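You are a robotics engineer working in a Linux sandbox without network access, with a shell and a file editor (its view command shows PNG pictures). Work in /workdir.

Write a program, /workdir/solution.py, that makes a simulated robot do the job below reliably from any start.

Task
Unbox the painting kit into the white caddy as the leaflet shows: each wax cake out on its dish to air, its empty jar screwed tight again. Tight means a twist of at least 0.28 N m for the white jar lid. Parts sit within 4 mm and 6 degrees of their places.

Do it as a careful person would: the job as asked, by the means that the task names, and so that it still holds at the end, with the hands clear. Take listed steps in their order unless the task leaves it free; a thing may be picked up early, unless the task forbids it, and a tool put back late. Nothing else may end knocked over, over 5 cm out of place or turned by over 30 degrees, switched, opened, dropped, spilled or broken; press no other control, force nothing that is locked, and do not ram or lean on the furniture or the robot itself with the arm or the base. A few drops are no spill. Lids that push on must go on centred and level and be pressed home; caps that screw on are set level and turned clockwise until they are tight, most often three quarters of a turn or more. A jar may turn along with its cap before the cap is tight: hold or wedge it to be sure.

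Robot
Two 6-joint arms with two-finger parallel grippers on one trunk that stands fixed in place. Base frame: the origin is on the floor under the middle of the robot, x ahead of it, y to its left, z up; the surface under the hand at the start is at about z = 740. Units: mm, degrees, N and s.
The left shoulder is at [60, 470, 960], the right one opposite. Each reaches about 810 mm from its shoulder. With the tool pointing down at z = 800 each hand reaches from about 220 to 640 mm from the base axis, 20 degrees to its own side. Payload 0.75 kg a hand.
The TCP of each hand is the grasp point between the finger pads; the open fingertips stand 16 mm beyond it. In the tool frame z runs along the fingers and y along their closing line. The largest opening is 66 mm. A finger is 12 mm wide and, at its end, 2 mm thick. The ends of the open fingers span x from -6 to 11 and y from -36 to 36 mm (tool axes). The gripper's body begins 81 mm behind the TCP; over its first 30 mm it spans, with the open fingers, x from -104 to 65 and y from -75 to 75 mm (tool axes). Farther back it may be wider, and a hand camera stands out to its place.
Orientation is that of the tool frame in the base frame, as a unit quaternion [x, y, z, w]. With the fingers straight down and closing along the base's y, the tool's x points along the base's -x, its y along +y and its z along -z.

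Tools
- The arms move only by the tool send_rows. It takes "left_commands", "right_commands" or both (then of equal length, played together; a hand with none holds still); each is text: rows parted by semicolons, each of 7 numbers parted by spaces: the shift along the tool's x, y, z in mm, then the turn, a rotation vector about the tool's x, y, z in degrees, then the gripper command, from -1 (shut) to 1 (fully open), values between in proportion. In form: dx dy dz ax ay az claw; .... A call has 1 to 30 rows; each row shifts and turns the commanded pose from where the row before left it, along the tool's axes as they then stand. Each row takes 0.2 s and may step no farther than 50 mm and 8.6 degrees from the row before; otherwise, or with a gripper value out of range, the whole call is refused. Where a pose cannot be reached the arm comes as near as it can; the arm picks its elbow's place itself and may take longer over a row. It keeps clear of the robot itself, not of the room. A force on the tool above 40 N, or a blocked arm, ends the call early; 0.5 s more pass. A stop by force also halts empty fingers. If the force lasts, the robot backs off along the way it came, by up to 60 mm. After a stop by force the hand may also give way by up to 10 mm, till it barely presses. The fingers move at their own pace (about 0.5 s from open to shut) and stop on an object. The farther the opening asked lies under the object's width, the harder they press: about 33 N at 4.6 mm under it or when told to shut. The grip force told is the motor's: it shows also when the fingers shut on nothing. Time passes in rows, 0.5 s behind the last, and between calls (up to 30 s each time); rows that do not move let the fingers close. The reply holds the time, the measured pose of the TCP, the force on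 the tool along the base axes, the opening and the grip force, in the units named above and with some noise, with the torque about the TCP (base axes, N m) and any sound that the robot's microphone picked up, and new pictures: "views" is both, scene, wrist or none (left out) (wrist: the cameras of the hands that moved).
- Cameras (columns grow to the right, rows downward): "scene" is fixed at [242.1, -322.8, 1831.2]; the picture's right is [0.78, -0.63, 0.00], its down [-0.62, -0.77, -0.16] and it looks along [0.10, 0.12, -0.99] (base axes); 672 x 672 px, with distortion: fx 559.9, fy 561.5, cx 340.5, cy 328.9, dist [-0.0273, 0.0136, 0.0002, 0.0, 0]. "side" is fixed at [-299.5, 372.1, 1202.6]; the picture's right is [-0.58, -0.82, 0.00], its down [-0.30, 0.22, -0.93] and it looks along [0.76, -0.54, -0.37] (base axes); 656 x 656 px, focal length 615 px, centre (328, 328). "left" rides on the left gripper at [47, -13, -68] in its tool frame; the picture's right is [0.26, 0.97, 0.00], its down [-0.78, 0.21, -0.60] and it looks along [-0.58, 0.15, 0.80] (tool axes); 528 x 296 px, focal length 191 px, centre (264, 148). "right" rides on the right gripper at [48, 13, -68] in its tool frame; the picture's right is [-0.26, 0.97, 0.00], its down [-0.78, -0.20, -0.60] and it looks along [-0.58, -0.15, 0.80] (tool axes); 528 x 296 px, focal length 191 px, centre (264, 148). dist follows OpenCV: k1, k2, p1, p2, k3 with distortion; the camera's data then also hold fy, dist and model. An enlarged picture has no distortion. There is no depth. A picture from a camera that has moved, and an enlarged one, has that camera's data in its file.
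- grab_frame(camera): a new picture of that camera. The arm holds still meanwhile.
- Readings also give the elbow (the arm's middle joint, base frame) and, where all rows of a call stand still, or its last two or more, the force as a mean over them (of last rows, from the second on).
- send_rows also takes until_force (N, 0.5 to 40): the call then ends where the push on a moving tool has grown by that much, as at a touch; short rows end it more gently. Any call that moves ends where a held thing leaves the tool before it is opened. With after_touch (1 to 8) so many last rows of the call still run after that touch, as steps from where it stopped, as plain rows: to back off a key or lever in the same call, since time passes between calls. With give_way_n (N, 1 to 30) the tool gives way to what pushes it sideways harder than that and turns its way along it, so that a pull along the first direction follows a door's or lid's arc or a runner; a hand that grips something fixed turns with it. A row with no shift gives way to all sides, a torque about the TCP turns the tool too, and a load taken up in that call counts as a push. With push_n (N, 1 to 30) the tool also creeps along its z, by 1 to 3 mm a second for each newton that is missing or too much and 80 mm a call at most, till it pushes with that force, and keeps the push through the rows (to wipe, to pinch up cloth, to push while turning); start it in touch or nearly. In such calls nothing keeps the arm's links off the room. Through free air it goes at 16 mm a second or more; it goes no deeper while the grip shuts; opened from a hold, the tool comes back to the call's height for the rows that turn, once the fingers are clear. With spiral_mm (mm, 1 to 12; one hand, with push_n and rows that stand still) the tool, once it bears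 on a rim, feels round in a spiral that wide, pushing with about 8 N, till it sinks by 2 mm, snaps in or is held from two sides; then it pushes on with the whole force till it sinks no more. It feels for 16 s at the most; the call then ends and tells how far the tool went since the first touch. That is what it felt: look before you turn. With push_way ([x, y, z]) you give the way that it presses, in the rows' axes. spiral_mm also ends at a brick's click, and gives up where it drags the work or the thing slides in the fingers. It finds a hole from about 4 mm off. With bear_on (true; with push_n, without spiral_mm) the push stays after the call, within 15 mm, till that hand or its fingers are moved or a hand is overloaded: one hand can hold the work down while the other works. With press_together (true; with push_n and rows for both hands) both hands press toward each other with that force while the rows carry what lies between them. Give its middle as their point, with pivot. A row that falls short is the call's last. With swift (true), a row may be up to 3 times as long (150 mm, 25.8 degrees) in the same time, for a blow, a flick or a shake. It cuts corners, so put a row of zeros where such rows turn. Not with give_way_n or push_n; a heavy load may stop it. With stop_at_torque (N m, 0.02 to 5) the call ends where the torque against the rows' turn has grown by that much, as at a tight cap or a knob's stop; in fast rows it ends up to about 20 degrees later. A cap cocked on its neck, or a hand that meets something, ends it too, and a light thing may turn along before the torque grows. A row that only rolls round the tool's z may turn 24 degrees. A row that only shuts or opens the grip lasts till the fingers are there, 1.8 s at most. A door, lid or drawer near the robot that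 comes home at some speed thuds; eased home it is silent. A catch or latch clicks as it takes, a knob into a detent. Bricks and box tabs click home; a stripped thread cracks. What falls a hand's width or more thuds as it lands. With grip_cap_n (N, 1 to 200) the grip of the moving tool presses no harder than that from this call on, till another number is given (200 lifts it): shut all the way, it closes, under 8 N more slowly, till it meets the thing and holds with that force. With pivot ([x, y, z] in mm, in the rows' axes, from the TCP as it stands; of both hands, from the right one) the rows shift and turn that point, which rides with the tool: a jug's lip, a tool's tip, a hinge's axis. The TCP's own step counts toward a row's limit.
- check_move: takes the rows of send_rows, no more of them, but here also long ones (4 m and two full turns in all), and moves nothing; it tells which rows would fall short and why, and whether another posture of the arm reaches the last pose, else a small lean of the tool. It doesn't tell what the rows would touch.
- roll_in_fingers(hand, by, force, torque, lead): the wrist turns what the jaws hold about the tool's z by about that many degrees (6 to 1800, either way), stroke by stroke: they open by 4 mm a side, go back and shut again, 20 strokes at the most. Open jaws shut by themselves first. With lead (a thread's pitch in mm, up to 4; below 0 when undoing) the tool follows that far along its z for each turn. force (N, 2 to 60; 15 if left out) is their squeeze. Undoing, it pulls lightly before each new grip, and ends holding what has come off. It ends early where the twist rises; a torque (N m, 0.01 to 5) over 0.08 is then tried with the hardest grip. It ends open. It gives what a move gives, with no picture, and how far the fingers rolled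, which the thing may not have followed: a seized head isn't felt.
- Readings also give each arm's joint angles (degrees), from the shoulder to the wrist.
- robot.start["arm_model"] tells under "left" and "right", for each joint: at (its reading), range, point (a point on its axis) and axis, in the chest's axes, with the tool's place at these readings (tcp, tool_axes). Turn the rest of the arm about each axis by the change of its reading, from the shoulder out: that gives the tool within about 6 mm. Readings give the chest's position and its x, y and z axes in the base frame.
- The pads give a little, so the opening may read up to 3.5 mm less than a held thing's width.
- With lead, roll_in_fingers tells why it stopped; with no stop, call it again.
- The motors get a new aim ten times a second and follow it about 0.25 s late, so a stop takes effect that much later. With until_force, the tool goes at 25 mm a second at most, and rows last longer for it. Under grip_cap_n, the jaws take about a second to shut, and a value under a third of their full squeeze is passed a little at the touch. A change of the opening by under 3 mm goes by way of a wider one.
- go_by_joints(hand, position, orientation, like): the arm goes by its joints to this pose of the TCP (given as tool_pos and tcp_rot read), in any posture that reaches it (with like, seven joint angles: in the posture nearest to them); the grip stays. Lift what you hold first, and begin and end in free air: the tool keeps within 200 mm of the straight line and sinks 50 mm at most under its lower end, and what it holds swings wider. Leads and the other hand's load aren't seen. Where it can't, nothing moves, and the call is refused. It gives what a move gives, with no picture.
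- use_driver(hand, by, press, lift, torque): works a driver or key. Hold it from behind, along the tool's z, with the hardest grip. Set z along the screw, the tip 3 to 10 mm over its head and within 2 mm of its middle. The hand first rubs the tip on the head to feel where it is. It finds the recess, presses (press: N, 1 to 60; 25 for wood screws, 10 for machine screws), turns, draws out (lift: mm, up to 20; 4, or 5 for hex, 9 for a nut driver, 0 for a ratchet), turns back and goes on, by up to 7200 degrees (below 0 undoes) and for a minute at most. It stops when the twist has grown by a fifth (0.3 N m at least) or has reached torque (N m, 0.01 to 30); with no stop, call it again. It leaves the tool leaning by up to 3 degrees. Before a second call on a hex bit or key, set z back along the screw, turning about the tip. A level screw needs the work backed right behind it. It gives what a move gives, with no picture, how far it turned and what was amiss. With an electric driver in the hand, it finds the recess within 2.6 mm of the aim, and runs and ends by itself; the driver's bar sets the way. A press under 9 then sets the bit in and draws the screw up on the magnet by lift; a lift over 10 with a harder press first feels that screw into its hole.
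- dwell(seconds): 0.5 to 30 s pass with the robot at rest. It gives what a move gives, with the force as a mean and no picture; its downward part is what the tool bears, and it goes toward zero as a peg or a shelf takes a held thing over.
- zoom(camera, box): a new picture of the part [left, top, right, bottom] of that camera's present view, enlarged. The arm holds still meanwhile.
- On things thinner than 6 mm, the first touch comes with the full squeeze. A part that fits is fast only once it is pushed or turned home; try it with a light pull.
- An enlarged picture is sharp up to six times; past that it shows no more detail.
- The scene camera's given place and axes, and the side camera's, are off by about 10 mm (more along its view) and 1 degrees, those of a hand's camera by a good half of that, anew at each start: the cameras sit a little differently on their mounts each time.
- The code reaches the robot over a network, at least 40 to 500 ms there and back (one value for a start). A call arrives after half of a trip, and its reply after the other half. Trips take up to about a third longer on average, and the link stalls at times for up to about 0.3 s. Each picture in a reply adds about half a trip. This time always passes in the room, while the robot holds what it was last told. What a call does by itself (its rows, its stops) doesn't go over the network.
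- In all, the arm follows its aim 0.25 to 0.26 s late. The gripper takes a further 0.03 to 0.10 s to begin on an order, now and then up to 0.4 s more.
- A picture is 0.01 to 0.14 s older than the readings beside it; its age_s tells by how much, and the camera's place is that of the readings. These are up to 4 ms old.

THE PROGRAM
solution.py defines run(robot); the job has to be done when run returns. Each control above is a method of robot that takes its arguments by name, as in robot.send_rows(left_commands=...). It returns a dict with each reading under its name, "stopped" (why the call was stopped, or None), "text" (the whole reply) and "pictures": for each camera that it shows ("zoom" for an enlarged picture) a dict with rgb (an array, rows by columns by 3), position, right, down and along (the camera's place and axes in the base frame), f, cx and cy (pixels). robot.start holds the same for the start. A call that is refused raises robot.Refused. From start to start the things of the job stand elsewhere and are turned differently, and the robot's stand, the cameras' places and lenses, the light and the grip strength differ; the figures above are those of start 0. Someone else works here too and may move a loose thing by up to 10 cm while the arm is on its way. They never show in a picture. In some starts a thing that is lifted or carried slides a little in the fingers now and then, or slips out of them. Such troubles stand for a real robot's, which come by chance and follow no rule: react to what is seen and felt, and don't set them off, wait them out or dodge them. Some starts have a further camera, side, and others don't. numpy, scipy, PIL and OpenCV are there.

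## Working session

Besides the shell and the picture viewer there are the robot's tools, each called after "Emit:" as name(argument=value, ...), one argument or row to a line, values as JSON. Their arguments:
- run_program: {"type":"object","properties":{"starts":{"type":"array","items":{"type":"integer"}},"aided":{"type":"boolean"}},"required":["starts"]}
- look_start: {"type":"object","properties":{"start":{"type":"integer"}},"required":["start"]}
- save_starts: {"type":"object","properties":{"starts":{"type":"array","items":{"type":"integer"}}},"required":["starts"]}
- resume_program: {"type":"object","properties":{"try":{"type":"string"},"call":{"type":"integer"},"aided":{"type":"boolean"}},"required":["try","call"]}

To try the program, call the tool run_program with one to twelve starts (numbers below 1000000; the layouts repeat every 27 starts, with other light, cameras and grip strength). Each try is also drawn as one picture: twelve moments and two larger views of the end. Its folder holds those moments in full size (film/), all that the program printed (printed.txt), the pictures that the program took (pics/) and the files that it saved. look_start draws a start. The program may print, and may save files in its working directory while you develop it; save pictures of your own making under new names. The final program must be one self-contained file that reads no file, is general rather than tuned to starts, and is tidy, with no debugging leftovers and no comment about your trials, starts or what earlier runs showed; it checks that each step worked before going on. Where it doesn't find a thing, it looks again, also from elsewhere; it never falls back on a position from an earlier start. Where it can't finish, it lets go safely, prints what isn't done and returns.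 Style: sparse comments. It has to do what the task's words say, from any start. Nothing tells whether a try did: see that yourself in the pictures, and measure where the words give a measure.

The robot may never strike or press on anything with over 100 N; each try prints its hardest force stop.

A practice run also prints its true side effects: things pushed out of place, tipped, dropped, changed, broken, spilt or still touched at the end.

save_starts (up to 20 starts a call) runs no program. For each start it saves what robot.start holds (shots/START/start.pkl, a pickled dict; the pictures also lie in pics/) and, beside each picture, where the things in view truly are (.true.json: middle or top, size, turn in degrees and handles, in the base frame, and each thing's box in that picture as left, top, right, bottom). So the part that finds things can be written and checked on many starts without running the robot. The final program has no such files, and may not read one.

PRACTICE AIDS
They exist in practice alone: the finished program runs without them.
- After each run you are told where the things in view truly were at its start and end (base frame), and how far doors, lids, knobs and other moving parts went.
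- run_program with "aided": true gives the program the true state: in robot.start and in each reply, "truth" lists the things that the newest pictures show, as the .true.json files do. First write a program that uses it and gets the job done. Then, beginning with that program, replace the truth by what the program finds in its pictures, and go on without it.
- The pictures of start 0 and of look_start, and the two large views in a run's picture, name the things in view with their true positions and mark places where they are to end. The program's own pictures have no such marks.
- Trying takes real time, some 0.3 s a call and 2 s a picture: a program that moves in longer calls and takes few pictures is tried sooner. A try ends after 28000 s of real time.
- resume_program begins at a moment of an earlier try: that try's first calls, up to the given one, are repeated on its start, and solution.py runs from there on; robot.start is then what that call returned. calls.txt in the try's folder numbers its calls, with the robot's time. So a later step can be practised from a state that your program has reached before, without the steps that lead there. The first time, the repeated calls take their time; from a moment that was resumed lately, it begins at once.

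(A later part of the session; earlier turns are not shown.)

```bash
cd /workdir && cat src/j_survey.py
```

```text
# ---------------------------------------------------------------- keeping track of where everything is

FOREIGN_CELL = 4.0


def misplacement(thing, pose, goal):
    """How far a part is from a goal: sideways, in height, and in angle."""
    turn = abs(wrap(heading(goal.R.T @ pose.R[:, 0]), thing.period)) if thing.period else 0.0
    at = Z * (thing.sink - thing.half)
    return vec(norm((pose(at) - goal(at))[:2]), abs(pose.p[2] - goal.p[2]), max(angle(pose.R[:, 2], Z), turn))


class Inventory:
    def __init__(self, rig):
        self.rig, self.overhead = rig, Overhead(rig)
        self.things = [Cake("pink"), Cake("blue"), Jar(), Jar(), Tray(), Tray(), Tube("pink"), Tube("blue"),
                       Pen("pink"), Pen("blue"), Tweezers()]
        self.planner = Planner(rig, self.things)

    def note(self, thing, sighting):
        thing.pose, thing.level = sighting.pose, sighting.level

    def is_home(self, thing):
        at_goal = any((misplacement(thing, thing.pose, goal) < (3, 2.5, 4)).all() for goal in thing.goals(self.rig.site))
        return at_goal and (not isinstance(thing, Jar) or thing.tight)

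    def shows_caddy(self, view, share):
        edges = self.rig.site.edges(view, ["caddy"], 4)
        weight, seen = match_edges(view, edges, 1.5)[2:] if len(edges) else (np.zeros(0), np.zeros(0))
        return (weight > 0.3).sum() > max(share * seen.sum(), 25)

    def caddy_stands(self, view):
        """Whether the caddy is still where it is believed to be, by a hand's view or else from above."""
        return self.shows_caddy(view, 0.65) or self.shows_caddy(self.overhead.close_up(self.rig.site.poses["caddy"](DECK * Z), 170), 0.28)

    def look(self, arm):
        """A view of the hand's camera, placed by the fixtures."""
        bodies = [t.body(arm.pose * arm.hold if t is arm.load else None) for t in self.things if t.pose is not None]
        self.rig.site.clutter = sum(bodies, Solids())
        return arm.look()

    def finder(self, view, point, *without):
        finder = Finder(view, self.rig.site, point)
        for thing in self.things:
            if thing.pose is not None and thing not in without and norm(thing.pose.p - point) < norm(view.pose.p - point) + 100:
                finder.add(thing)
        return finder

    def recheck(self, thing, view, doubt=1.5):
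        """Fits a part where it is believed to be."""
        slack = (doubt, 0.5, 0.5, 1.5 * doubt) if thing.level else (1.5 * doubt, 2.5, 3, 4)
        cov = spread_of(thing, thing.pose.R, *slack)
        sighting = Sighting(thing, view, self.planner.obstacles(thing), thing.pose, cov, 2 * doubt, thing.level)
        if thing.sink > 20 and self.is_home(thing) and (sighting.quality > 0.45 or (sighting.shown < 0.3 and sighting.tint > 0.7)):
            sighting.quality = max(sighting.quality, 0.8)
        return sighting

    def seek(self, thing, view, reach):
        """The best fit of a part within reach of where it is believed to be."""
        best = self.recheck(thing, view)
        if best.quality > 0.75 and best.level:
            return best
        finder, axis, found = self.finder(view, thing.pose.p, thing), thing.pose.R[:, 2], []
        if not best.level and not finder.is_propped(thing, best.pose):
            best.quality, best.evidence = best.quality - 0.25, 0.6 * best.evidence
        if best.quality > 0.75:
            return best
        lean = min(thing.leans, key=lambda a: abs(a - angle(axis, Z)))
        for a in {lean, 180 - lean} & set(thing.leans):
            R = swing(axis, about_z(heading(axis)) @ about_y(a) @ Z) @ thing.pose.R
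            found.append(finder.sight(thing, Pose(finder.resting(thing, thing.pose.p, R)[0], R), True, 6))
        if not thing.level:
            found.append(finder.sight(thing, thing.pose, False, 6))
        if max(s.quality for s in found + [best]) < 0.65:
            found += finder.find(thing, ZONE[np.linalg.norm((ZONE - thing.pose.p)[:, :2], axis=1) < reach], 6)

        def merit(s):
            doubts = (s.evidence < 1.15 * best.evidence + 2, not s.level and thing.level, not s.level and not finder.is_propped(thing, s.pose))
            return s.quality - vec(0.3, 0.1, 0.25) @ doubts

        other = max(found, key=merit)
        return other if merit(other) > best.quality + 0.03 else best

    def review_neighbours(self, thing, view):
        for other in self.things:
            if other is not thing and other.pose is not None and not other.placed and norm(other.pose.p - thing.pose.p) < 90:
                sighting = self.seek(other, view, 15)
                if sighting.quality > 0.6 and sighting.shown > 0.6:
                    self.note(other, sighting)

    def track_fixtures(self, view):
        site = self.rig.site
        for name in ("caddy", "left carton", "right carton"):
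            pose = site.poses[name]
            e = site.edges(view, [name]).moved(pose.inv())

            def fit_from(start, reaches):
                return fit_edges(lambda x: [(view, e.moved(pose * planar(*x)), None, True)], start, vec(30, 30, 8), reaches)

            fit = max((fit_from(np.zeros(3), r) for r in ((3, 2, 2), (14, 8, 4, 2, 2))), key=lambda f: f.count)
            if fit.share < 0.6:
                starts = np.mgrid[-96:97:16, -96:97:16, 0:1].reshape(3, -1).T
                fit = fit_from(max((fit_from(s, (16, 6)) for s in starts), key=lambda f: f.count).x, (16, 12, 8, 4, 2, 2))
            if fit.share > 0.5 and norm(fit.x * (1, 1, 3)) > 0.8:
                site.poses[name] = pose * planar(*fit.x)
                for thing in self.things:
                    if thing.placed and name == "caddy":
                        thing.pose = site.poses[name] * pose.inv() * thing.pose

    def survey(self):
        """Finds every part in the view from above; both arms are to be parked."""
        view = self.overhead.mosaic()
        if self.planner.foreign is None:
            self.overhead.refine(view)
        self.track_fixtures(view)
        view.caddy, unclear = self.rig.site.poses["caddy"], {}
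        things = [t for t in self.things if all(t is not arm.load for arm in self.rig.arms.values())]
        for thing in things:
            if thing.pose is not None:
                sighting = self.recheck(thing, view)
                if sighting.quality < 0.5 and sighting.shown > 0.3 or norm(sighting.pose.p - thing.pose.p) > 3:
                    if thing.placed and thing.sink > 20:
                        unclear[thing] = thing.pose
                    thing.pose = None
                elif sighting.quality > 0.7 and thing.level and thing.sink < 20:
                    self.note(thing, sighting)
        lost_jars = [t for t in things if isinstance(t, Jar) and t.pose is None]
        for jar in lost_jars:
            jar.tight = all(j.tight for j in lost_jars)
        for thing in things:
            for goal in self.planner.free_goals(thing) if thing.pose is None else ():
                sighting = Sighting(thing, view, self.planner.obstacles(), goal, spread_of(thing, goal.R, 1, 1, 1, 1), 2, True)
                if sighting.quality > 0.6:
                    self.note(thing, sighting)
        finder = self.finder(view, DECK * Z)
        for kind in (Tray, Pen, Tube, Cake, Tweezers, Jar):
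            found = {}
            for thing in things:
                if isinstance(thing, kind) and thing.pose is None:
                    if thing.name not in found:
                        twins = [t.pose.p for t in things if t.name == thing.name and t.pose is not None]
                        found[thing.name] = [s for s in finder.search(thing) if all(norm(s.pose.p - p) > 12 for p in twins)]
                    if found[thing.name] and found[thing.name][0].quality > 0.55:
                        self.note(thing, found[thing.name].pop(0))
                        finder.add(thing)
        for thing in things:
            if thing.pose is None or (thing in unclear and norm((thing.pose.p - unclear[thing].p)[:2]) < 12):
                thing.pose, thing.level = unclear.get(thing), True
            thing.placed = thing.pose is not None and self.is_home(thing)
        self.planner.foreign = self.foreign_map(view, finder.around)

    def foreign_map(self, view, known):
        """For each spot round the board, how deep it lies within things that are neither the table nor the kit."""
        grid = np.mgrid[-FIELD[0]:FIELD[0]:FOREIGN_CELL, -FIELD[1]:FIELD[1]:FOREIGN_CELL, TABLE:TABLE + 1].transpose(1, 2, 3, 0)[:, :, 0]
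        uv = view.project(grid)
        light = np.log(cv2.GaussianBlur(view.img.mean(2), (0, 0), 1.2) + 10)
        sharp = cv2.blur((np.hypot(*np.gradient(light)) > 0.022).astype(np.float32), (9, 9))
        odd = (view.sample(uv, sharp) > 0.2) & (grid[..., 0] > -200) & (view.sample(uv, cv2.blur(view.hidden, (25, 25))) == 0)
        odd[odd] = ~known[known.half[:, 2] < 65].hides(grid[odd] + 3 * Z, view.pose.p, -9)
        labels = ndimage.label(ndimage.binary_dilation(odd, iterations=2))[0]
        odd &= np.bincount(labels.ravel())[labels] > 150
        return FOREIGN_CELL * (ndimage.distance_transform_edt(ndimage.distance_transform_edt(~odd) < 16) - 16)
```

```bash
cd /workdir && cat src/k_handling.py
```

```text
# ---------------------------------------------------------------- picking up and setting down

class Replan(Trouble):
    """Things are not quite as the plan took them to be."""


def parked(arm):
    return inverse(arm.side, Pose((50, 200 * arm.side, 980), about_z(-90 * arm.side) @ DOWN))


def joint_line(arm, goal):
    return [arm.q + (goal - arm.q) * share for share in eased(np.abs(goal - arm.q).max() / 5)]


class Handler:
    def __init__(self, rig, stock):
        self.rig, self.stock, self.planner, self.active = rig, stock, stock.planner, None

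    def travel(self, arm, q):
        if q is None:
            raise Trouble("the %s arm cannot reach that far" % arm.name)
        path = self.planner.route(arm, q)
        straight = [k for k, p in enumerate(path[:-1]) if abs(p[4]) < 9]
        first, last = (straight[0], straight[-1] + 1) if straight else (len(path), len(path))
        legs = ((arm.follow, path[:first]), (lambda rest: arm.jump(rest[0]) or arm.follow(rest[:1]), path[last:]),
                (arm.follow, path[last + 1:]))
        if not all(go(leg) for go, leg in legs if leg):
            raise Trouble("the %s arm was stopped on its way" % arm.name)

    def park(self):
        if self.active:
            self.travel(self.active, parked(self.active))
            self.active = None

    def use(self, arm):
        if self.active is not arm:
            self.park()
            self.active = arm
        for attempt in range(3):
            if arm.known:
                return
            self.calibrate(arm, attempt)
        if not arm.known:
            raise Trouble("the %s hand's camera does not show the caddy" % arm.name)

    def make_known(self, arm):
        if not arm.known:
            self.use(arm)

    def within_reach(self, arm, tool):
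        """Joint angles for a tool pose, drawn toward the shoulder as far as need be."""
        inward = unit((self.rig.from_base(shoulder(arm.side)) - tool.p) * (1, 1, 0))
        return next(q for q in (arm.joints_for(tool.shifted(15 * k * inward)) for k in range(30)) if q is not None and q[2] > 45)

    def calibrate(self, arm, attempt):
        s = arm.side
        self.travel(arm, self.within_reach(arm, Pose((-70 + 20 * attempt, (60 + 25 * attempt) * s, 960), about_z(-30 * s) @ DOWN)))
        views = []
        for opening in (40, OPEN):
            arm.grip(opening)
            views.append((arm.picture((144, 70, 384, 204)), arm.width))
        if not arm.learn_mount(views):
            return
        view = self.stock.look(arm)
        if view.fixed:
            arm.gain = arm.gain * self.rig.site.colour_gain([view])
            self.travel(arm, self.within_reach(arm, Pose((-110, 120 * s, 890), about_z(-80 * s) @ about_y(10) @ DOWN)))
            self.stock.look(arm)

    def peer(self, arm, point):
        """A close view of a point, from the side of the arm's shoulder."""
        self.use(arm)
        arm.opening = OPEN
        R = about_z(heading(self.rig.from_base(shoulder(arm.side)) - point)) @ about_y(26) @ DOWN
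        self.travel(arm, self.within_reach(arm, Pose(vec(*point[:2], 770) - R @ (-11, 0, 160), R)))
        return self.stock.look(arm)

    def nearer_arm(self, point):
        return min(self.rig.arms.values(), key=lambda arm: norm(self.rig.from_base(shoulder(arm.side)) - point))

    def inspect(self, thing):
        """Takes a close look at a part and at what lies next to it."""
        view = self.peer(self.nearer_arm(thing.pose.p), thing.pose.p)
        self.examine(thing, view, 100)
        self.stock.review_neighbours(thing, view)

    def sweep(self, thing):
        """Searches the table with the hands' cameras."""
        for y, x in itertools.product((340, 170, 0, -170, -340), (-110, 110)):
            point = vec(x, y, BOARD)
            finder = self.stock.finder(self.peer(self.nearer_arm(point), point), point)
            found = finder.find(thing, ZONE[np.linalg.norm(ZONE - point, axis=1) < 175], 6)
            if found and found[0].quality > 0.62:
                return self.stock.note(thing, found[0])

    def move(self, arm, target, step=12.0):
        if not arm.move(target, step):
            raise Trouble("the %s hand was stopped" % arm.name)

    def holds(self, arm, width):
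        return max(width - 4.5, 0.4 * width) < arm.width < width + 1.2

    def pick(self, move):
        arm, thing, grip, tool = move.arm, move.thing, move.grip, move.pick.tool
        self.use(arm)
        arm.opening = move.pick.opening
        planned = thing.pose
        self.travel(arm, arm.joints_for(tool.shifted(way_in(tool) * hover_height(thing, planned, tool)), move.pick.q))
        for stage in range(2):
            view = self.stock.look(arm)
            if stage == 0 or self.stock.recheck(thing, view).shown > 0.3:
                self.examine(thing, view, 100 if stage == 0 else 10)
            if stage == 0 and self.stock.is_home(thing):
                thing.placed = True
                raise Replan("the %s is in its place already" % thing.name)
            self.confirm(thing, planned)
            tool = aligned(thing, thing.pose, grip.pose, tool)
            if stage == 0:
                over = tool.shifted(way_in(tool) * (hover_height(thing, planned, tool) - 21))
                self.move(arm, over)
                arm.settle(over, (1.3, 3.0, 1.5), PAD_POINT, 3)
                self.move(arm, tool, 5)
            arm.settle(tool, (2.0, 2.0, 2.0) if stage == 0 else (1.1, 1.0, 1.5), PAD_POINT, 3)
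        arm.grip(0, thing.squeeze)
        if not self.holds(arm, grip.width):
            arm.grip(move.pick.opening)
            raise Trouble("the fingers missed the %s" % thing.name)
        arm.load, arm.hold = thing, centred(thing, arm.pose.inv() * thing.pose, grip)
        arm.held_width, arm.origin, thing.placed = arm.width, thing.pose if thing.level else None, False
        thing.surprises, thing.doubted = 0, False
        way = self.planner.lift_way(thing, self.planner.obstacles(thing))[0]
        self.move(arm, arm.pose.shifted(way * 30), 7)

    def nudge(self, cake):
        plan = self.planner.nudge(cake)
        if plan is None:
            raise Trouble("the fingers cannot get at the %s" % cake.name)
        (arm, tool, stroke), planned = plan, cake.pose
        self.use(arm)
        arm.opening = 0
        self.travel(arm, arm.joints_for(tool.shifted(30 * Z)))
        self.examine(cake, self.stock.look(arm), 100)
        self.confirm(cake, planned)
        tool = tool.shifted((cake.pose.p - planned.p) * (1, 1, 0))
        for height, within in ((9, (0.8, 2.0, 1.5)), (0, (1.5, 1.2, 2.0))):
            self.move(arm, tool.shifted(height * Z), 5)
            arm.settle(tool.shifted(height * Z), within, (PAD_X, 0, TIP), 4)
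        self.move(arm, tool.shifted(stroke), 2)
        self.move(arm, tool.shifted(0.8 * stroke + 30 * Z), 6)
        self.inspect(cake)

    def confirm(self, thing, planned):
        """Calls a pick off if the part is not as planned; every other large change is first checked from above."""
        change = departure(thing, planned)
        if change > 20:
            thing.doubted = not thing.doubted
            if thing.doubted:
                thing.pose = None
                raise Trouble("the %s has moved" % thing.name)
        if change > 3 + thing.surprises:
            thing.surprises += 1
            raise Replan("the %s is not where it was thought to be" % thing.name)

    def examine(self, thing, view, reach):
        sighting = self.stock.seek(thing, view, reach)
        if sighting.quality < 0.45:
            thing.pose = None
            raise Trouble("the %s is not to be seen" % thing.name)
        self.stock.note(thing, sighting)

    def still_holds(self, arm):
        return arm.width > arm.held_width - np.clip(0.25 * arm.held_width, 1.0, 8.0)

    def check_hold(self, arm, margin=0.3):
        """Looks where the hand is, and how the part sits in it; a slide must fit better by the margin to be believed."""
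        thing = arm.load
        view = self.stock.look(arm)
        if not self.still_holds(arm):
            raise Trouble("the %s slipped out of the fingers" % thing.name)
        tool, around = view.tool, self.planner.obstacles(thing)
        pose = tool * arm.hold
        axes, pad = np.kron(np.eye(2), tool.R), Pose(tool(PAD_POINT))

        def fit(start, shift, lean):
            lever = np.eye(6)
            lever[:3, 3:] = np.radians(np.cross(np.eye(3), start.p - pad.p)).T
            spread = lever @ axes * vec(shift, 0.2, shift, 0.6 * lean + 0.2, lean, 0.6 * lean + 0.2)
            return Sighting(thing, view, around, start, without_spin(thing, start.R, spread @ spread.T), 2.0 + shift)

        best = fit(pose, 0.5, 0.35)
        slides = ([pose.shifted(-h * way_in(tool)) for h in (2.5, 5, 7.5)], 0.7, 0.5, margin / 3), \
                 ([pad.nudged(np.r_[0, 0, 0, a * tool.R[:, 1]]) * pad.inv() * pose for a in (-10, -5, 0, 5, 10)], 0.7, 3, margin * 0.7), \
                 ([pose.nudged(axes @ vec(x, 0, z, 0, a, 0)) for x, z, a in SLIDES], 3, 4, margin)
        for starts, shift, lean, need in slides:
            if best.share < 0.97 - need:
                other = max((fit(s, shift, lean) for s in starts), key=lambda s: s.evidence)
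                if other.share > best.share + need and other.evidence > best.evidence * (1 + need) + 2:
                    best = other
        if best.share > 0.4:
            arm.hold = tool.inv() * best.pose
        self.last_hold = best
        return view

    def place(self, move):
        arm, thing, goal = move.arm, move.thing, move.goal
        sink = thing.sink if move.final else 0.0
        down = -goal.R[2] * thing.depth(goal.R)

        def tool_at(height):
            return aligned(thing, goal.shifted(Z * height), arm.hold.inv(), move.drop.tool)

        self.travel(arm, arm.joints_for(tool_at(sink + 24), move.drop.q))
        view = self.check_hold(arm)
        if move.final and not self.stock.caddy_stands(view):
            raise Trouble("the caddy is not where it was")
        def has_sunk():
            return (arm.pose * arm.hold)(down)[2] - goal(down)[2] < (0.4 * sink if move.final else 8)

        for attempt in range(4):
            self.move(arm, tool_at(sink + 7), 7)
            self.check_hold(arm, 0.12 if attempt else 0.3)
            tips = min(tool_at(0)(finger_section(s, arm.width, 0))[:, 2].min() for s in (1, -1))
            last = max(0.3, goal(down)[2] + sink + 1.0 - tips)
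            way_down = tool_at(last), arm.hold(down), sink - last, thing.play if move.final else 2.0
            done = arm.ease_in(*way_down) or has_sunk()
            if not done and sink > 4 and (attempt or thing.half < 50) and self.still_holds(arm):
                arm.feel_in(-Z)
                done = arm.ease_in(*way_down) or has_sunk()
            if not self.still_holds(arm):
                raise Trouble("the %s slipped out of the fingers" % thing.name)
            if done:
                break
            self.move(arm, tool_at(sink + 14), 7)
        else:
            raise Trouble("the %s does not go into its place" % thing.name)
        self.release(arm, move.drop.opening, goal)
        sighting = self.stock.seek(thing, self.stock.look(arm), 40)
        if sighting.quality > (0.6 if sink > 20 else 0.4):
            self.stock.note(thing, sighting)
        elif sink < 20:
            thing.pose = None
            raise Trouble("the %s is not where it was put" % thing.name)
        thing.placed = self.stock.is_home(thing)

    def release(self, arm, opening, pose):
        thing = arm.load
        arm.grip(opening)
        arm.load, thing.pose, thing.level = None, aligned(thing, pose, Pose(), arm.pose * arm.hold), True
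        self.move(arm, arm.pose.shifted(way_in(arm.pose) * hover_height(thing, pose, arm.pose)), 8)

    def report(self, trouble):
        print("Trying again:", trouble)

    @contextlib.contextmanager
    def regardless(self):
        try:
            yield
        except Trouble as trouble:
            self.report(trouble)

    def rise(self, arm, height):
        for step in (height, height / 3):
            try:
                return arm.move(arm.pose.shifted(way_in(arm.pose) * step), 8)
            except Trouble:
                continue

    def set_down(self, arm):
        """Puts what the hand holds back where it came from, or else on a free spot."""
        thing = arm.load
        obstacles, grip = self.planner.obstacles(thing), Grip(Z, 0, 0, arm.width + 1)
        grip.pose = arm.hold.inv()
        spots = [s for lean in thing.leans[:1] + thing.lying for s in self.planner.free_spots(thing, obstacles, lean, True)]
        if arm.origin and self.planner.room_round(thing, arm.origin, self.planner.bodies(thing)) > 5:
            spots.append(arm.origin)
        stops = [(self.planner.stop(arm, thing, spot, grip, obstacles, 60), spot) for spot in spots]
        stops = [(stop.cost + 10 * (spot is not arm.origin), k, stop, spot) for k, (stop, spot) in enumerate(stops) if stop]
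        if not stops:
            raise Trouble("there is no room to set the %s down" % thing.name)
        stop, spot = min(stops)[2:]
        self.place(Transfer(thing, arm, grip, stop, spot, stop, False))

    def back_off(self):
        """Leaves the working hand empty and clear of things."""
        arm = self.active
        for attempt in range(3):
            if arm is None or arm.load is None or not self.still_holds(arm):
                break
            with self.regardless():
                if arm.pose.p[2] < 850:
                    self.rise(arm, 30)
                return self.set_down(arm)
        if arm is not None:
            if arm.load is not None and self.still_holds(arm):
                self.lower_till_touch(arm)
            if arm.load is not None:
                arm.load.pose, arm.load = None, None
            if arm.opening < arm.width + 1:
                arm.grip(arm.width + 10)
            self.rise(arm, 35)

    def lower_till_touch(self, arm):
        """Brings what the hand holds down on the board in front of the caddy."""
        part = arm.pose * arm.hold
        spot = self.rig.site.poses["caddy"]((-137, np.clip(part.p[1], -120, 120), max(part.p[2], 860)))
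        with self.regardless():
            self.travel(arm, arm.joints_for(arm.pose.shifted(spot - part.p), arm.q))
        drop = (arm.pose * arm.hold)(arm.load.solids.skin(10))[:, 2].min() - BOARD
        with self.regardless():
            arm.move(arm.pose.shifted(-Z * drop), 5, free=False, until_force=6)

    def transfer(self, move):
        if isinstance(move.thing, Jar) and not move.thing.tight and move.grip.tilt < 60:
            return Screwing(self, move).run()
        self.pick(move)
        self.place(move)


PAD_POINT = (PAD_X, 0, TIP - 5)
SLIDES = [(x, z, a) for x, z in ((0, 0), (5, 0), (-5, 0), (0, 5), (0, -4)) for a in (0, 12, -12)]


def departure(thing, planned):
    """How far a part has shifted or turned from where the plan had it, in millimetres and degrees alike."""
    turn = angle(thing.pose.R[:, 0], planned.R[:, 0]) if thing.period else 0.0
    return max(norm(thing.pose.p - planned.p), 0.75 * angle(thing.pose.R[:, 2], planned.R[:, 2]), 0.75 * min(turn, 180 - turn))


def centred(thing, hold, grip):
    """A part's pose in the tool frame once the fingers have squared it up."""
    meant = aligned(thing, Pose(), grip.pose, hold.inv()).inv()
    turn = swing(hold.R @ meant.R[1], Y)
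    return Pose((hold.p[0], meant.p[1], hold.p[2]), turn @ hold.R)
```

```bash
cd /workdir && cat src/l_jars.py
```

```text
# ---------------------------------------------------------------- the jars' lids

TIGHT = 0.39
PITCH = 3.0
ON_GLASS = Pose((-PAD_X, 0, -TIP - 3.5))
AXIS_POINT = ON_GLASS.inv().p


class Defeat(Exception):
    """The job cannot be finished."""


class Screwing:
    """One hand holds a jar by its lid, while the other takes the glass from below and turns it."""

    def __init__(self, hands, move):
        self.hands, self.move, self.stock, self.rig = hands, move, hands.stock, hands.rig
        self.jar, self.holder = move.thing, move.arm
        self.turner = next(arm for arm in self.rig.arms.values() if arm is not self.holder)

    def run(self):
        self.hands.make_known(self.turner)
        self.hands.pick(self.move)
        self.holder.grip(0, 200)
        self.holder.held_width = self.holder.width
        try:
            cake = self.cake_inside(self.meet())
            if cake:
                self.empty(cake)
            self.tighten()
        finally:
            self.withdraw()
        self.jar.tight = True
        if cake:
            self.hands.set_down(self.holder)
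        else:
            self.hands.place(self.move)

    def fits(self, arm, q):
        if q is None or (q < Q_LOW + 8).any() or (q > Q_HIGH - 8).any() or abs(q[4]) < 18:
            return False
        return self.stock.planner.wrist_room(self.rig.from_base * chain(arm.side, q)[0]) > WRIST_ROOM

    def postures(self):
        """Poses and joint angles at which the hands face each other, their fingers in line and the jar's mouth raised."""
        options = []
        for x, y, z, turn, spin in itertools.product((-137, -60), (0, 70), (1070, 1110), (-25, 0, 25), range(0, 360, 15)):
            middle = self.rig.site.poses["caddy"]((x, self.rig.from_base.p[1] + y * self.holder.side, z))
            pose = Pose(middle, about_z(90 * self.holder.side + turn) @ about_y(62) @ about_z(spin))
            lid = pose * self.holder.hold.inv()
            for flip in (0, 180):
                glass = aligned(self.jar, pose, ON_GLASS, lid * Pose(R=about_z(flip)))
                stops = (self.holder, lid), (self.turner, glass), (self.turner, glass * Pose(-Z * 80))
                qs = [arm.joints_for(tool, exact=False) for arm, tool in stops]
                if all(self.fits(arm, q) for (arm, _), q in zip(stops, qs)):
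                    options.append((wrist_strain(qs[0]) + wrist_strain(qs[1]), len(options), lid, glass, qs[:2]))
        if not options:
            raise Trouble("the hands cannot meet at the jar")
        return min(options)[2:]

    def glass(self, back=0.0, like=None):
        """The turning hand's pose on the glass, or so far behind it."""
        return aligned(self.jar, self.holder.pose * self.holder.hold, Pose(-Z * back) * ON_GLASS, like or self.turner.pose)

    def meet(self):
        """Brings the hands together, and gives a view of the jar from below."""
        hands, holder, turner = self.hands, self.holder, self.turner
        lid, glass, (q_lid, q_glass) = self.postures()
        hands.travel(holder, holder.joints_for(lid, q_lid))
        hands.check_hold(holder, 0.4)
        turner.opening = 56
        hands.travel(turner, turner.joints_for(self.glass(80, glass), q_glass))
        hands.move(turner, self.glass(30, glass))
        return turner.picture()

    def cake_inside(self, view):
        """The missing cake that shows through the glass, if any."""
        uv = view.project((self.holder.pose * self.holder.hold)(np.mgrid[-9:10:3, -9:10:3, -8:-7].reshape(3, -1).T))
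        shares = {view.tint(t, uv).mean(): t for t in self.stock.things if isinstance(t, Cake) and t.pose is None}
        return shares[max(shares)] if shares and max(shares) > 0.35 else None

    def take_glass(self, force):
        turner = self.turner
        if turner.opening > 0:
            if norm(self.glass().p - turner.pose.p) > 12:
                turner.settle(self.glass(22), (1.5, 2.0, 2.0), AXIS_POINT, 3)
                self.hands.move(turner, self.glass(), 5)
            turner.settle(self.glass(), (1.1, 1.2, 1.5), AXIS_POINT, 4)
        turner.grip(0, force)
        if not 34.5 < turner.width < 40.5 or not self.hands.still_holds(self.holder):
            raise Trouble("the second hand missed the jar")

    def twist(self):
        """The torque between the hands, as the mean of what both arms read."""
        return (self.holder.torque - self.turner.torque) @ self.turner.told.R[:, 2] / 2

    def roll(self, by, step, pitch=0.0, start=None, **options):
        """Turns the hand about the jar's axis; tells whether it went all the way."""
        turner, path, q = self.turner, [], self.turner.q
        start = (start or turner.pose) * ON_GLASS.inv()
        for turn in np.linspace(0, by, int(abs(by) / step) + 2)[1:]:
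            q = turner.joints_for(start * Pose(Z * pitch * turn / 360, about_z(turn)) * ON_GLASS, q)
            path.append(q)
        return turner.follow(path, False, **options)

    def room(self, way):
        """How many degrees the turning hand can still roll this way."""
        return 162 + way * self.turner.side * self.turner.q[5]

    def regrip(self, way, force):
        """Lets go of the glass, rolls back as far as the wrist goes, and takes hold again."""
        self.turner.grip(50)
        self.roll(-way * self.room(-way), 7.5, start=self.glass(3))
        self.take_glass(force)

    def strain(self):
        """Twists in small steps; tells whether the twist reached its mark before the glass had turned much."""
        turner, first, readings = self.turner, self.turner.q[5], [0.0]
        while abs(turner.q[5] - first) < 14 and len(readings) < 30:
            step = 0.0 if readings[-1] > TIGHT else float(np.clip(8 * (TIGHT - readings[-1]), 0.7, 2.0))
            self.rig.send(turner.rows([turner.aim - np.eye(6)[5] * turner.side * step]), [turner])
            readings.append(self.twist())
            if min(readings[-2:]) > TIGHT - 0.04 and np.mean(readings[-2:]) > TIGHT:
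                return turner.width > 34.5
        return False

    def tighten(self):
        for _ in range(9):
            if self.room(1) < 30:
                self.regrip(1, 200)
            else:
                self.take_glass(200)
            if self.strain():
                return
            if self.twist() < 0.2:
                self.turner.grip(0, 12)
                self.roll(self.room(1), 4, PITCH, stop_at_torque=0.15)
            self.turner.grip(48)
        raise Trouble("the lid does not get tight")

    def gap(self):
        """How far the glass has been drawn from the lid."""
        return -((self.holder.pose * self.holder.hold).inv() * self.turner.pose)(AXIS_POINT)[2]

    def comes_off(self):
        """Pulls lightly at the glass; if the thread holds, the hand goes back."""
        turner, before, pose = self.turner, self.gap(), self.turner.pose
        turner.move(pose * Pose(-Z * 12), 3, free=False)
        if self.gap() > before + 6:
            return True
        turner.move(pose, 3, free=False)
        return False

    def unscrew(self):
        """Takes the glass off the lid; gives both arms' joint angles as they were when it came off."""
        turner = self.turner
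        self.roll(self.room(1), 7.5)
        self.take_glass(200)
        for _ in range(5):
            self.roll(-20, 2.0)
            self.roll(-self.room(-1), 7, PITCH)
            if turner.width < 34.5:
                raise Trouble("the jar does not open")
            joints = self.holder.q, turner.q
            if self.comes_off():
                return joints
            self.regrip(-1, 200)
        raise Trouble("the jar does not open")

    def pouring(self, spot, turn, spin, obstacles):
        """The cost and the joint angles of tipping the glass over a spot, as low as the hand allows."""
        turner, path, heights = self.turner, [self.turner.q], []
        shape = np.vstack([hand_shape(turner.side, 38)[0][::4], ON_GLASS.inv()(cylinder(20, -15, 13).skin(10))])
        way = about_z(heading(spot - self.rig.from_base(shoulder(turner.side))) + turn)
        for pitch in np.linspace(80, 145, 12):
            R = way @ about_y(pitch) @ about_z(spin)
            tool = Pose(spot - R @ (AXIS_POINT + Z * 12), R)
            points = tool(shape)
            height = spot[2] + 9 - points[:, 2].min()
            while obstacles.distance(points + Z * height).min() < 8:
                height += 5
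            q = turner.joints_for(tool.shifted(Z * height), path[-1] * (1, 1, 1, 1, 1, bool(heights)), False)
            if not self.fits(turner, q):
                return NEVER, None
            path.append(q)
            heights.append(height)
        if min(turner.true_pose(q).R[2, 2] for q in np.linspace(*path[:2], 9)) < 0.12:
            return NEVER, None
        return np.mean(heights[4:]) / 6 + np.mean([wrist_strain(q) for q in path]), path[1:]

    def way_to_pour(self):
        planner, cake = self.stock.planner, self.stock.things[0]
        obstacles = planner.obstacles(self.jar)
        spots = planner.free_spots(cake, obstacles, 0, True, 22)
        ways = [self.pouring(s.p - Z * cake.half, turn, spin, obstacles.near(s.p, 300))
                for s in spots for turn in (-50, -25, 25, 50) for spin in (0, 90, -90)]
        cost, path = min(ways, key=lambda w: w[0], default=(NEVER, None))
        if cost == NEVER:
            raise Trouble("there is no room to empty the jar")
        return path

    def pour(self, path):
        self.hands.travel(self.turner, path[0])
        self.turner.follow([q for a, b in zip(path, path[1:]) for q in np.linspace(a, b, 3)[1:]] + path[-1:] * 5, False)

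    def empty(self, cake):
        """Opens the jar, tips the cake out at a free spot, and sets the glass back on its lid."""
        hands, holder, turner = self.hands, self.holder, self.turner
        path = self.way_to_pour()
        q_lid, q_glass = self.unscrew()
        axis, self.jar.pose = turner.pose.R[:, 2], None
        with hands.regardless():
            hands.move(turner, turner.pose.shifted(-35 * axis), 6)
            hands.move(holder, holder.pose.shifted(60 * axis))
            hands.travel(holder, parked(holder))
            for _ in range(2):
                if cake.pose is None:
                    self.pour(path)
                    hands.rise(turner, 70)
                    hands.travel(turner, parked(turner))
                    self.stock.survey()
        for _ in range(6):
            with hands.regardless():
                return self.close(q_lid, q_glass)
        self.abandon()

    def engage(self, seat):
        """Guides the glass into its lid; seat is the turning hand's pose there, in the other hand's frame."""
        turner, point, before, stalls = self.turner, AXIS_POINT + Z * 12, NEVER, 0
        for _ in range(22):
            miss, axis = turner.miss(self.holder.pose * seat, point), turner.pose.R[:, 2]
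            left = miss[:3] @ axis
            if left < 0.7:
                return
            off = miss[:3] - left * axis
            advance = min(left + 0.5, 2.0) if norm(off) < 1.0 or not 6 < left < 9 else 0.2
            stalls, before = stalls + (advance > 1) if before - left < 0.4 else 0, left
            if stalls > 2:
                break
            turner.creep(point, np.r_[0.8 * off + advance * axis, 0.4 * miss[3:]], (0.45, 0.45, 0.6))
        turner.feel_in(axis)

    def close(self, q_lid, q_glass):
        """Sets the glass on its lid, and turns it till the thread holds."""
        hands, holder, turner = self.hands, self.holder, self.turner
        if norm(holder.q - q_lid) > 10:
            hands.travel(holder, q_lid)
        seat = holder.true_pose(q_lid).inv() * turner.true_pose(q_glass)
        if norm(turner.q[:5] - q_glass[:5]) > 15:
            hands.travel(turner, turner.joints_for(holder.pose * seat * Pose(-Z * 70), q_glass))
        hands.move(turner, holder.pose * seat * Pose(-Z * 15), 6)
        self.engage(seat)
        self.roll(self.room(1), 5, PITCH, turner.pose * Pose(Z * 3.5), stop_at_torque=0.25)
        if self.comes_off():
            self.roll(-self.room(-1), 7.5, start=turner.pose * Pose(-Z * 5))
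            raise Trouble("the lid's thread did not catch")

    def abandon(self):
        """Lays the glass down, and leaves the other hand to do the same with the lid."""
        hands, holder, turner = self.hands, self.holder, self.turner
        holder.hold = holder.hold * Pose(Z * 19)
        hands.move(turner, turner.pose * Pose(-Z * 35), 6)
        hands.travel(holder, parked(holder))
        self.pour(self.way_to_pour())
        turner.grip(56)
        raise Defeat("the jar cannot be closed again")

    def withdraw(self):
        turner = self.turner
        if norm(turner.q - parked(turner)) > 10:
            turner.grip(56)
            self.hands.move(turner, turner.pose * Pose(-Z * 75))
            self.hands.travel(turner, parked(turner))


def wrist_strain(q):
    return norm(q[3:] / (60, 70, 110)) ** 2
```

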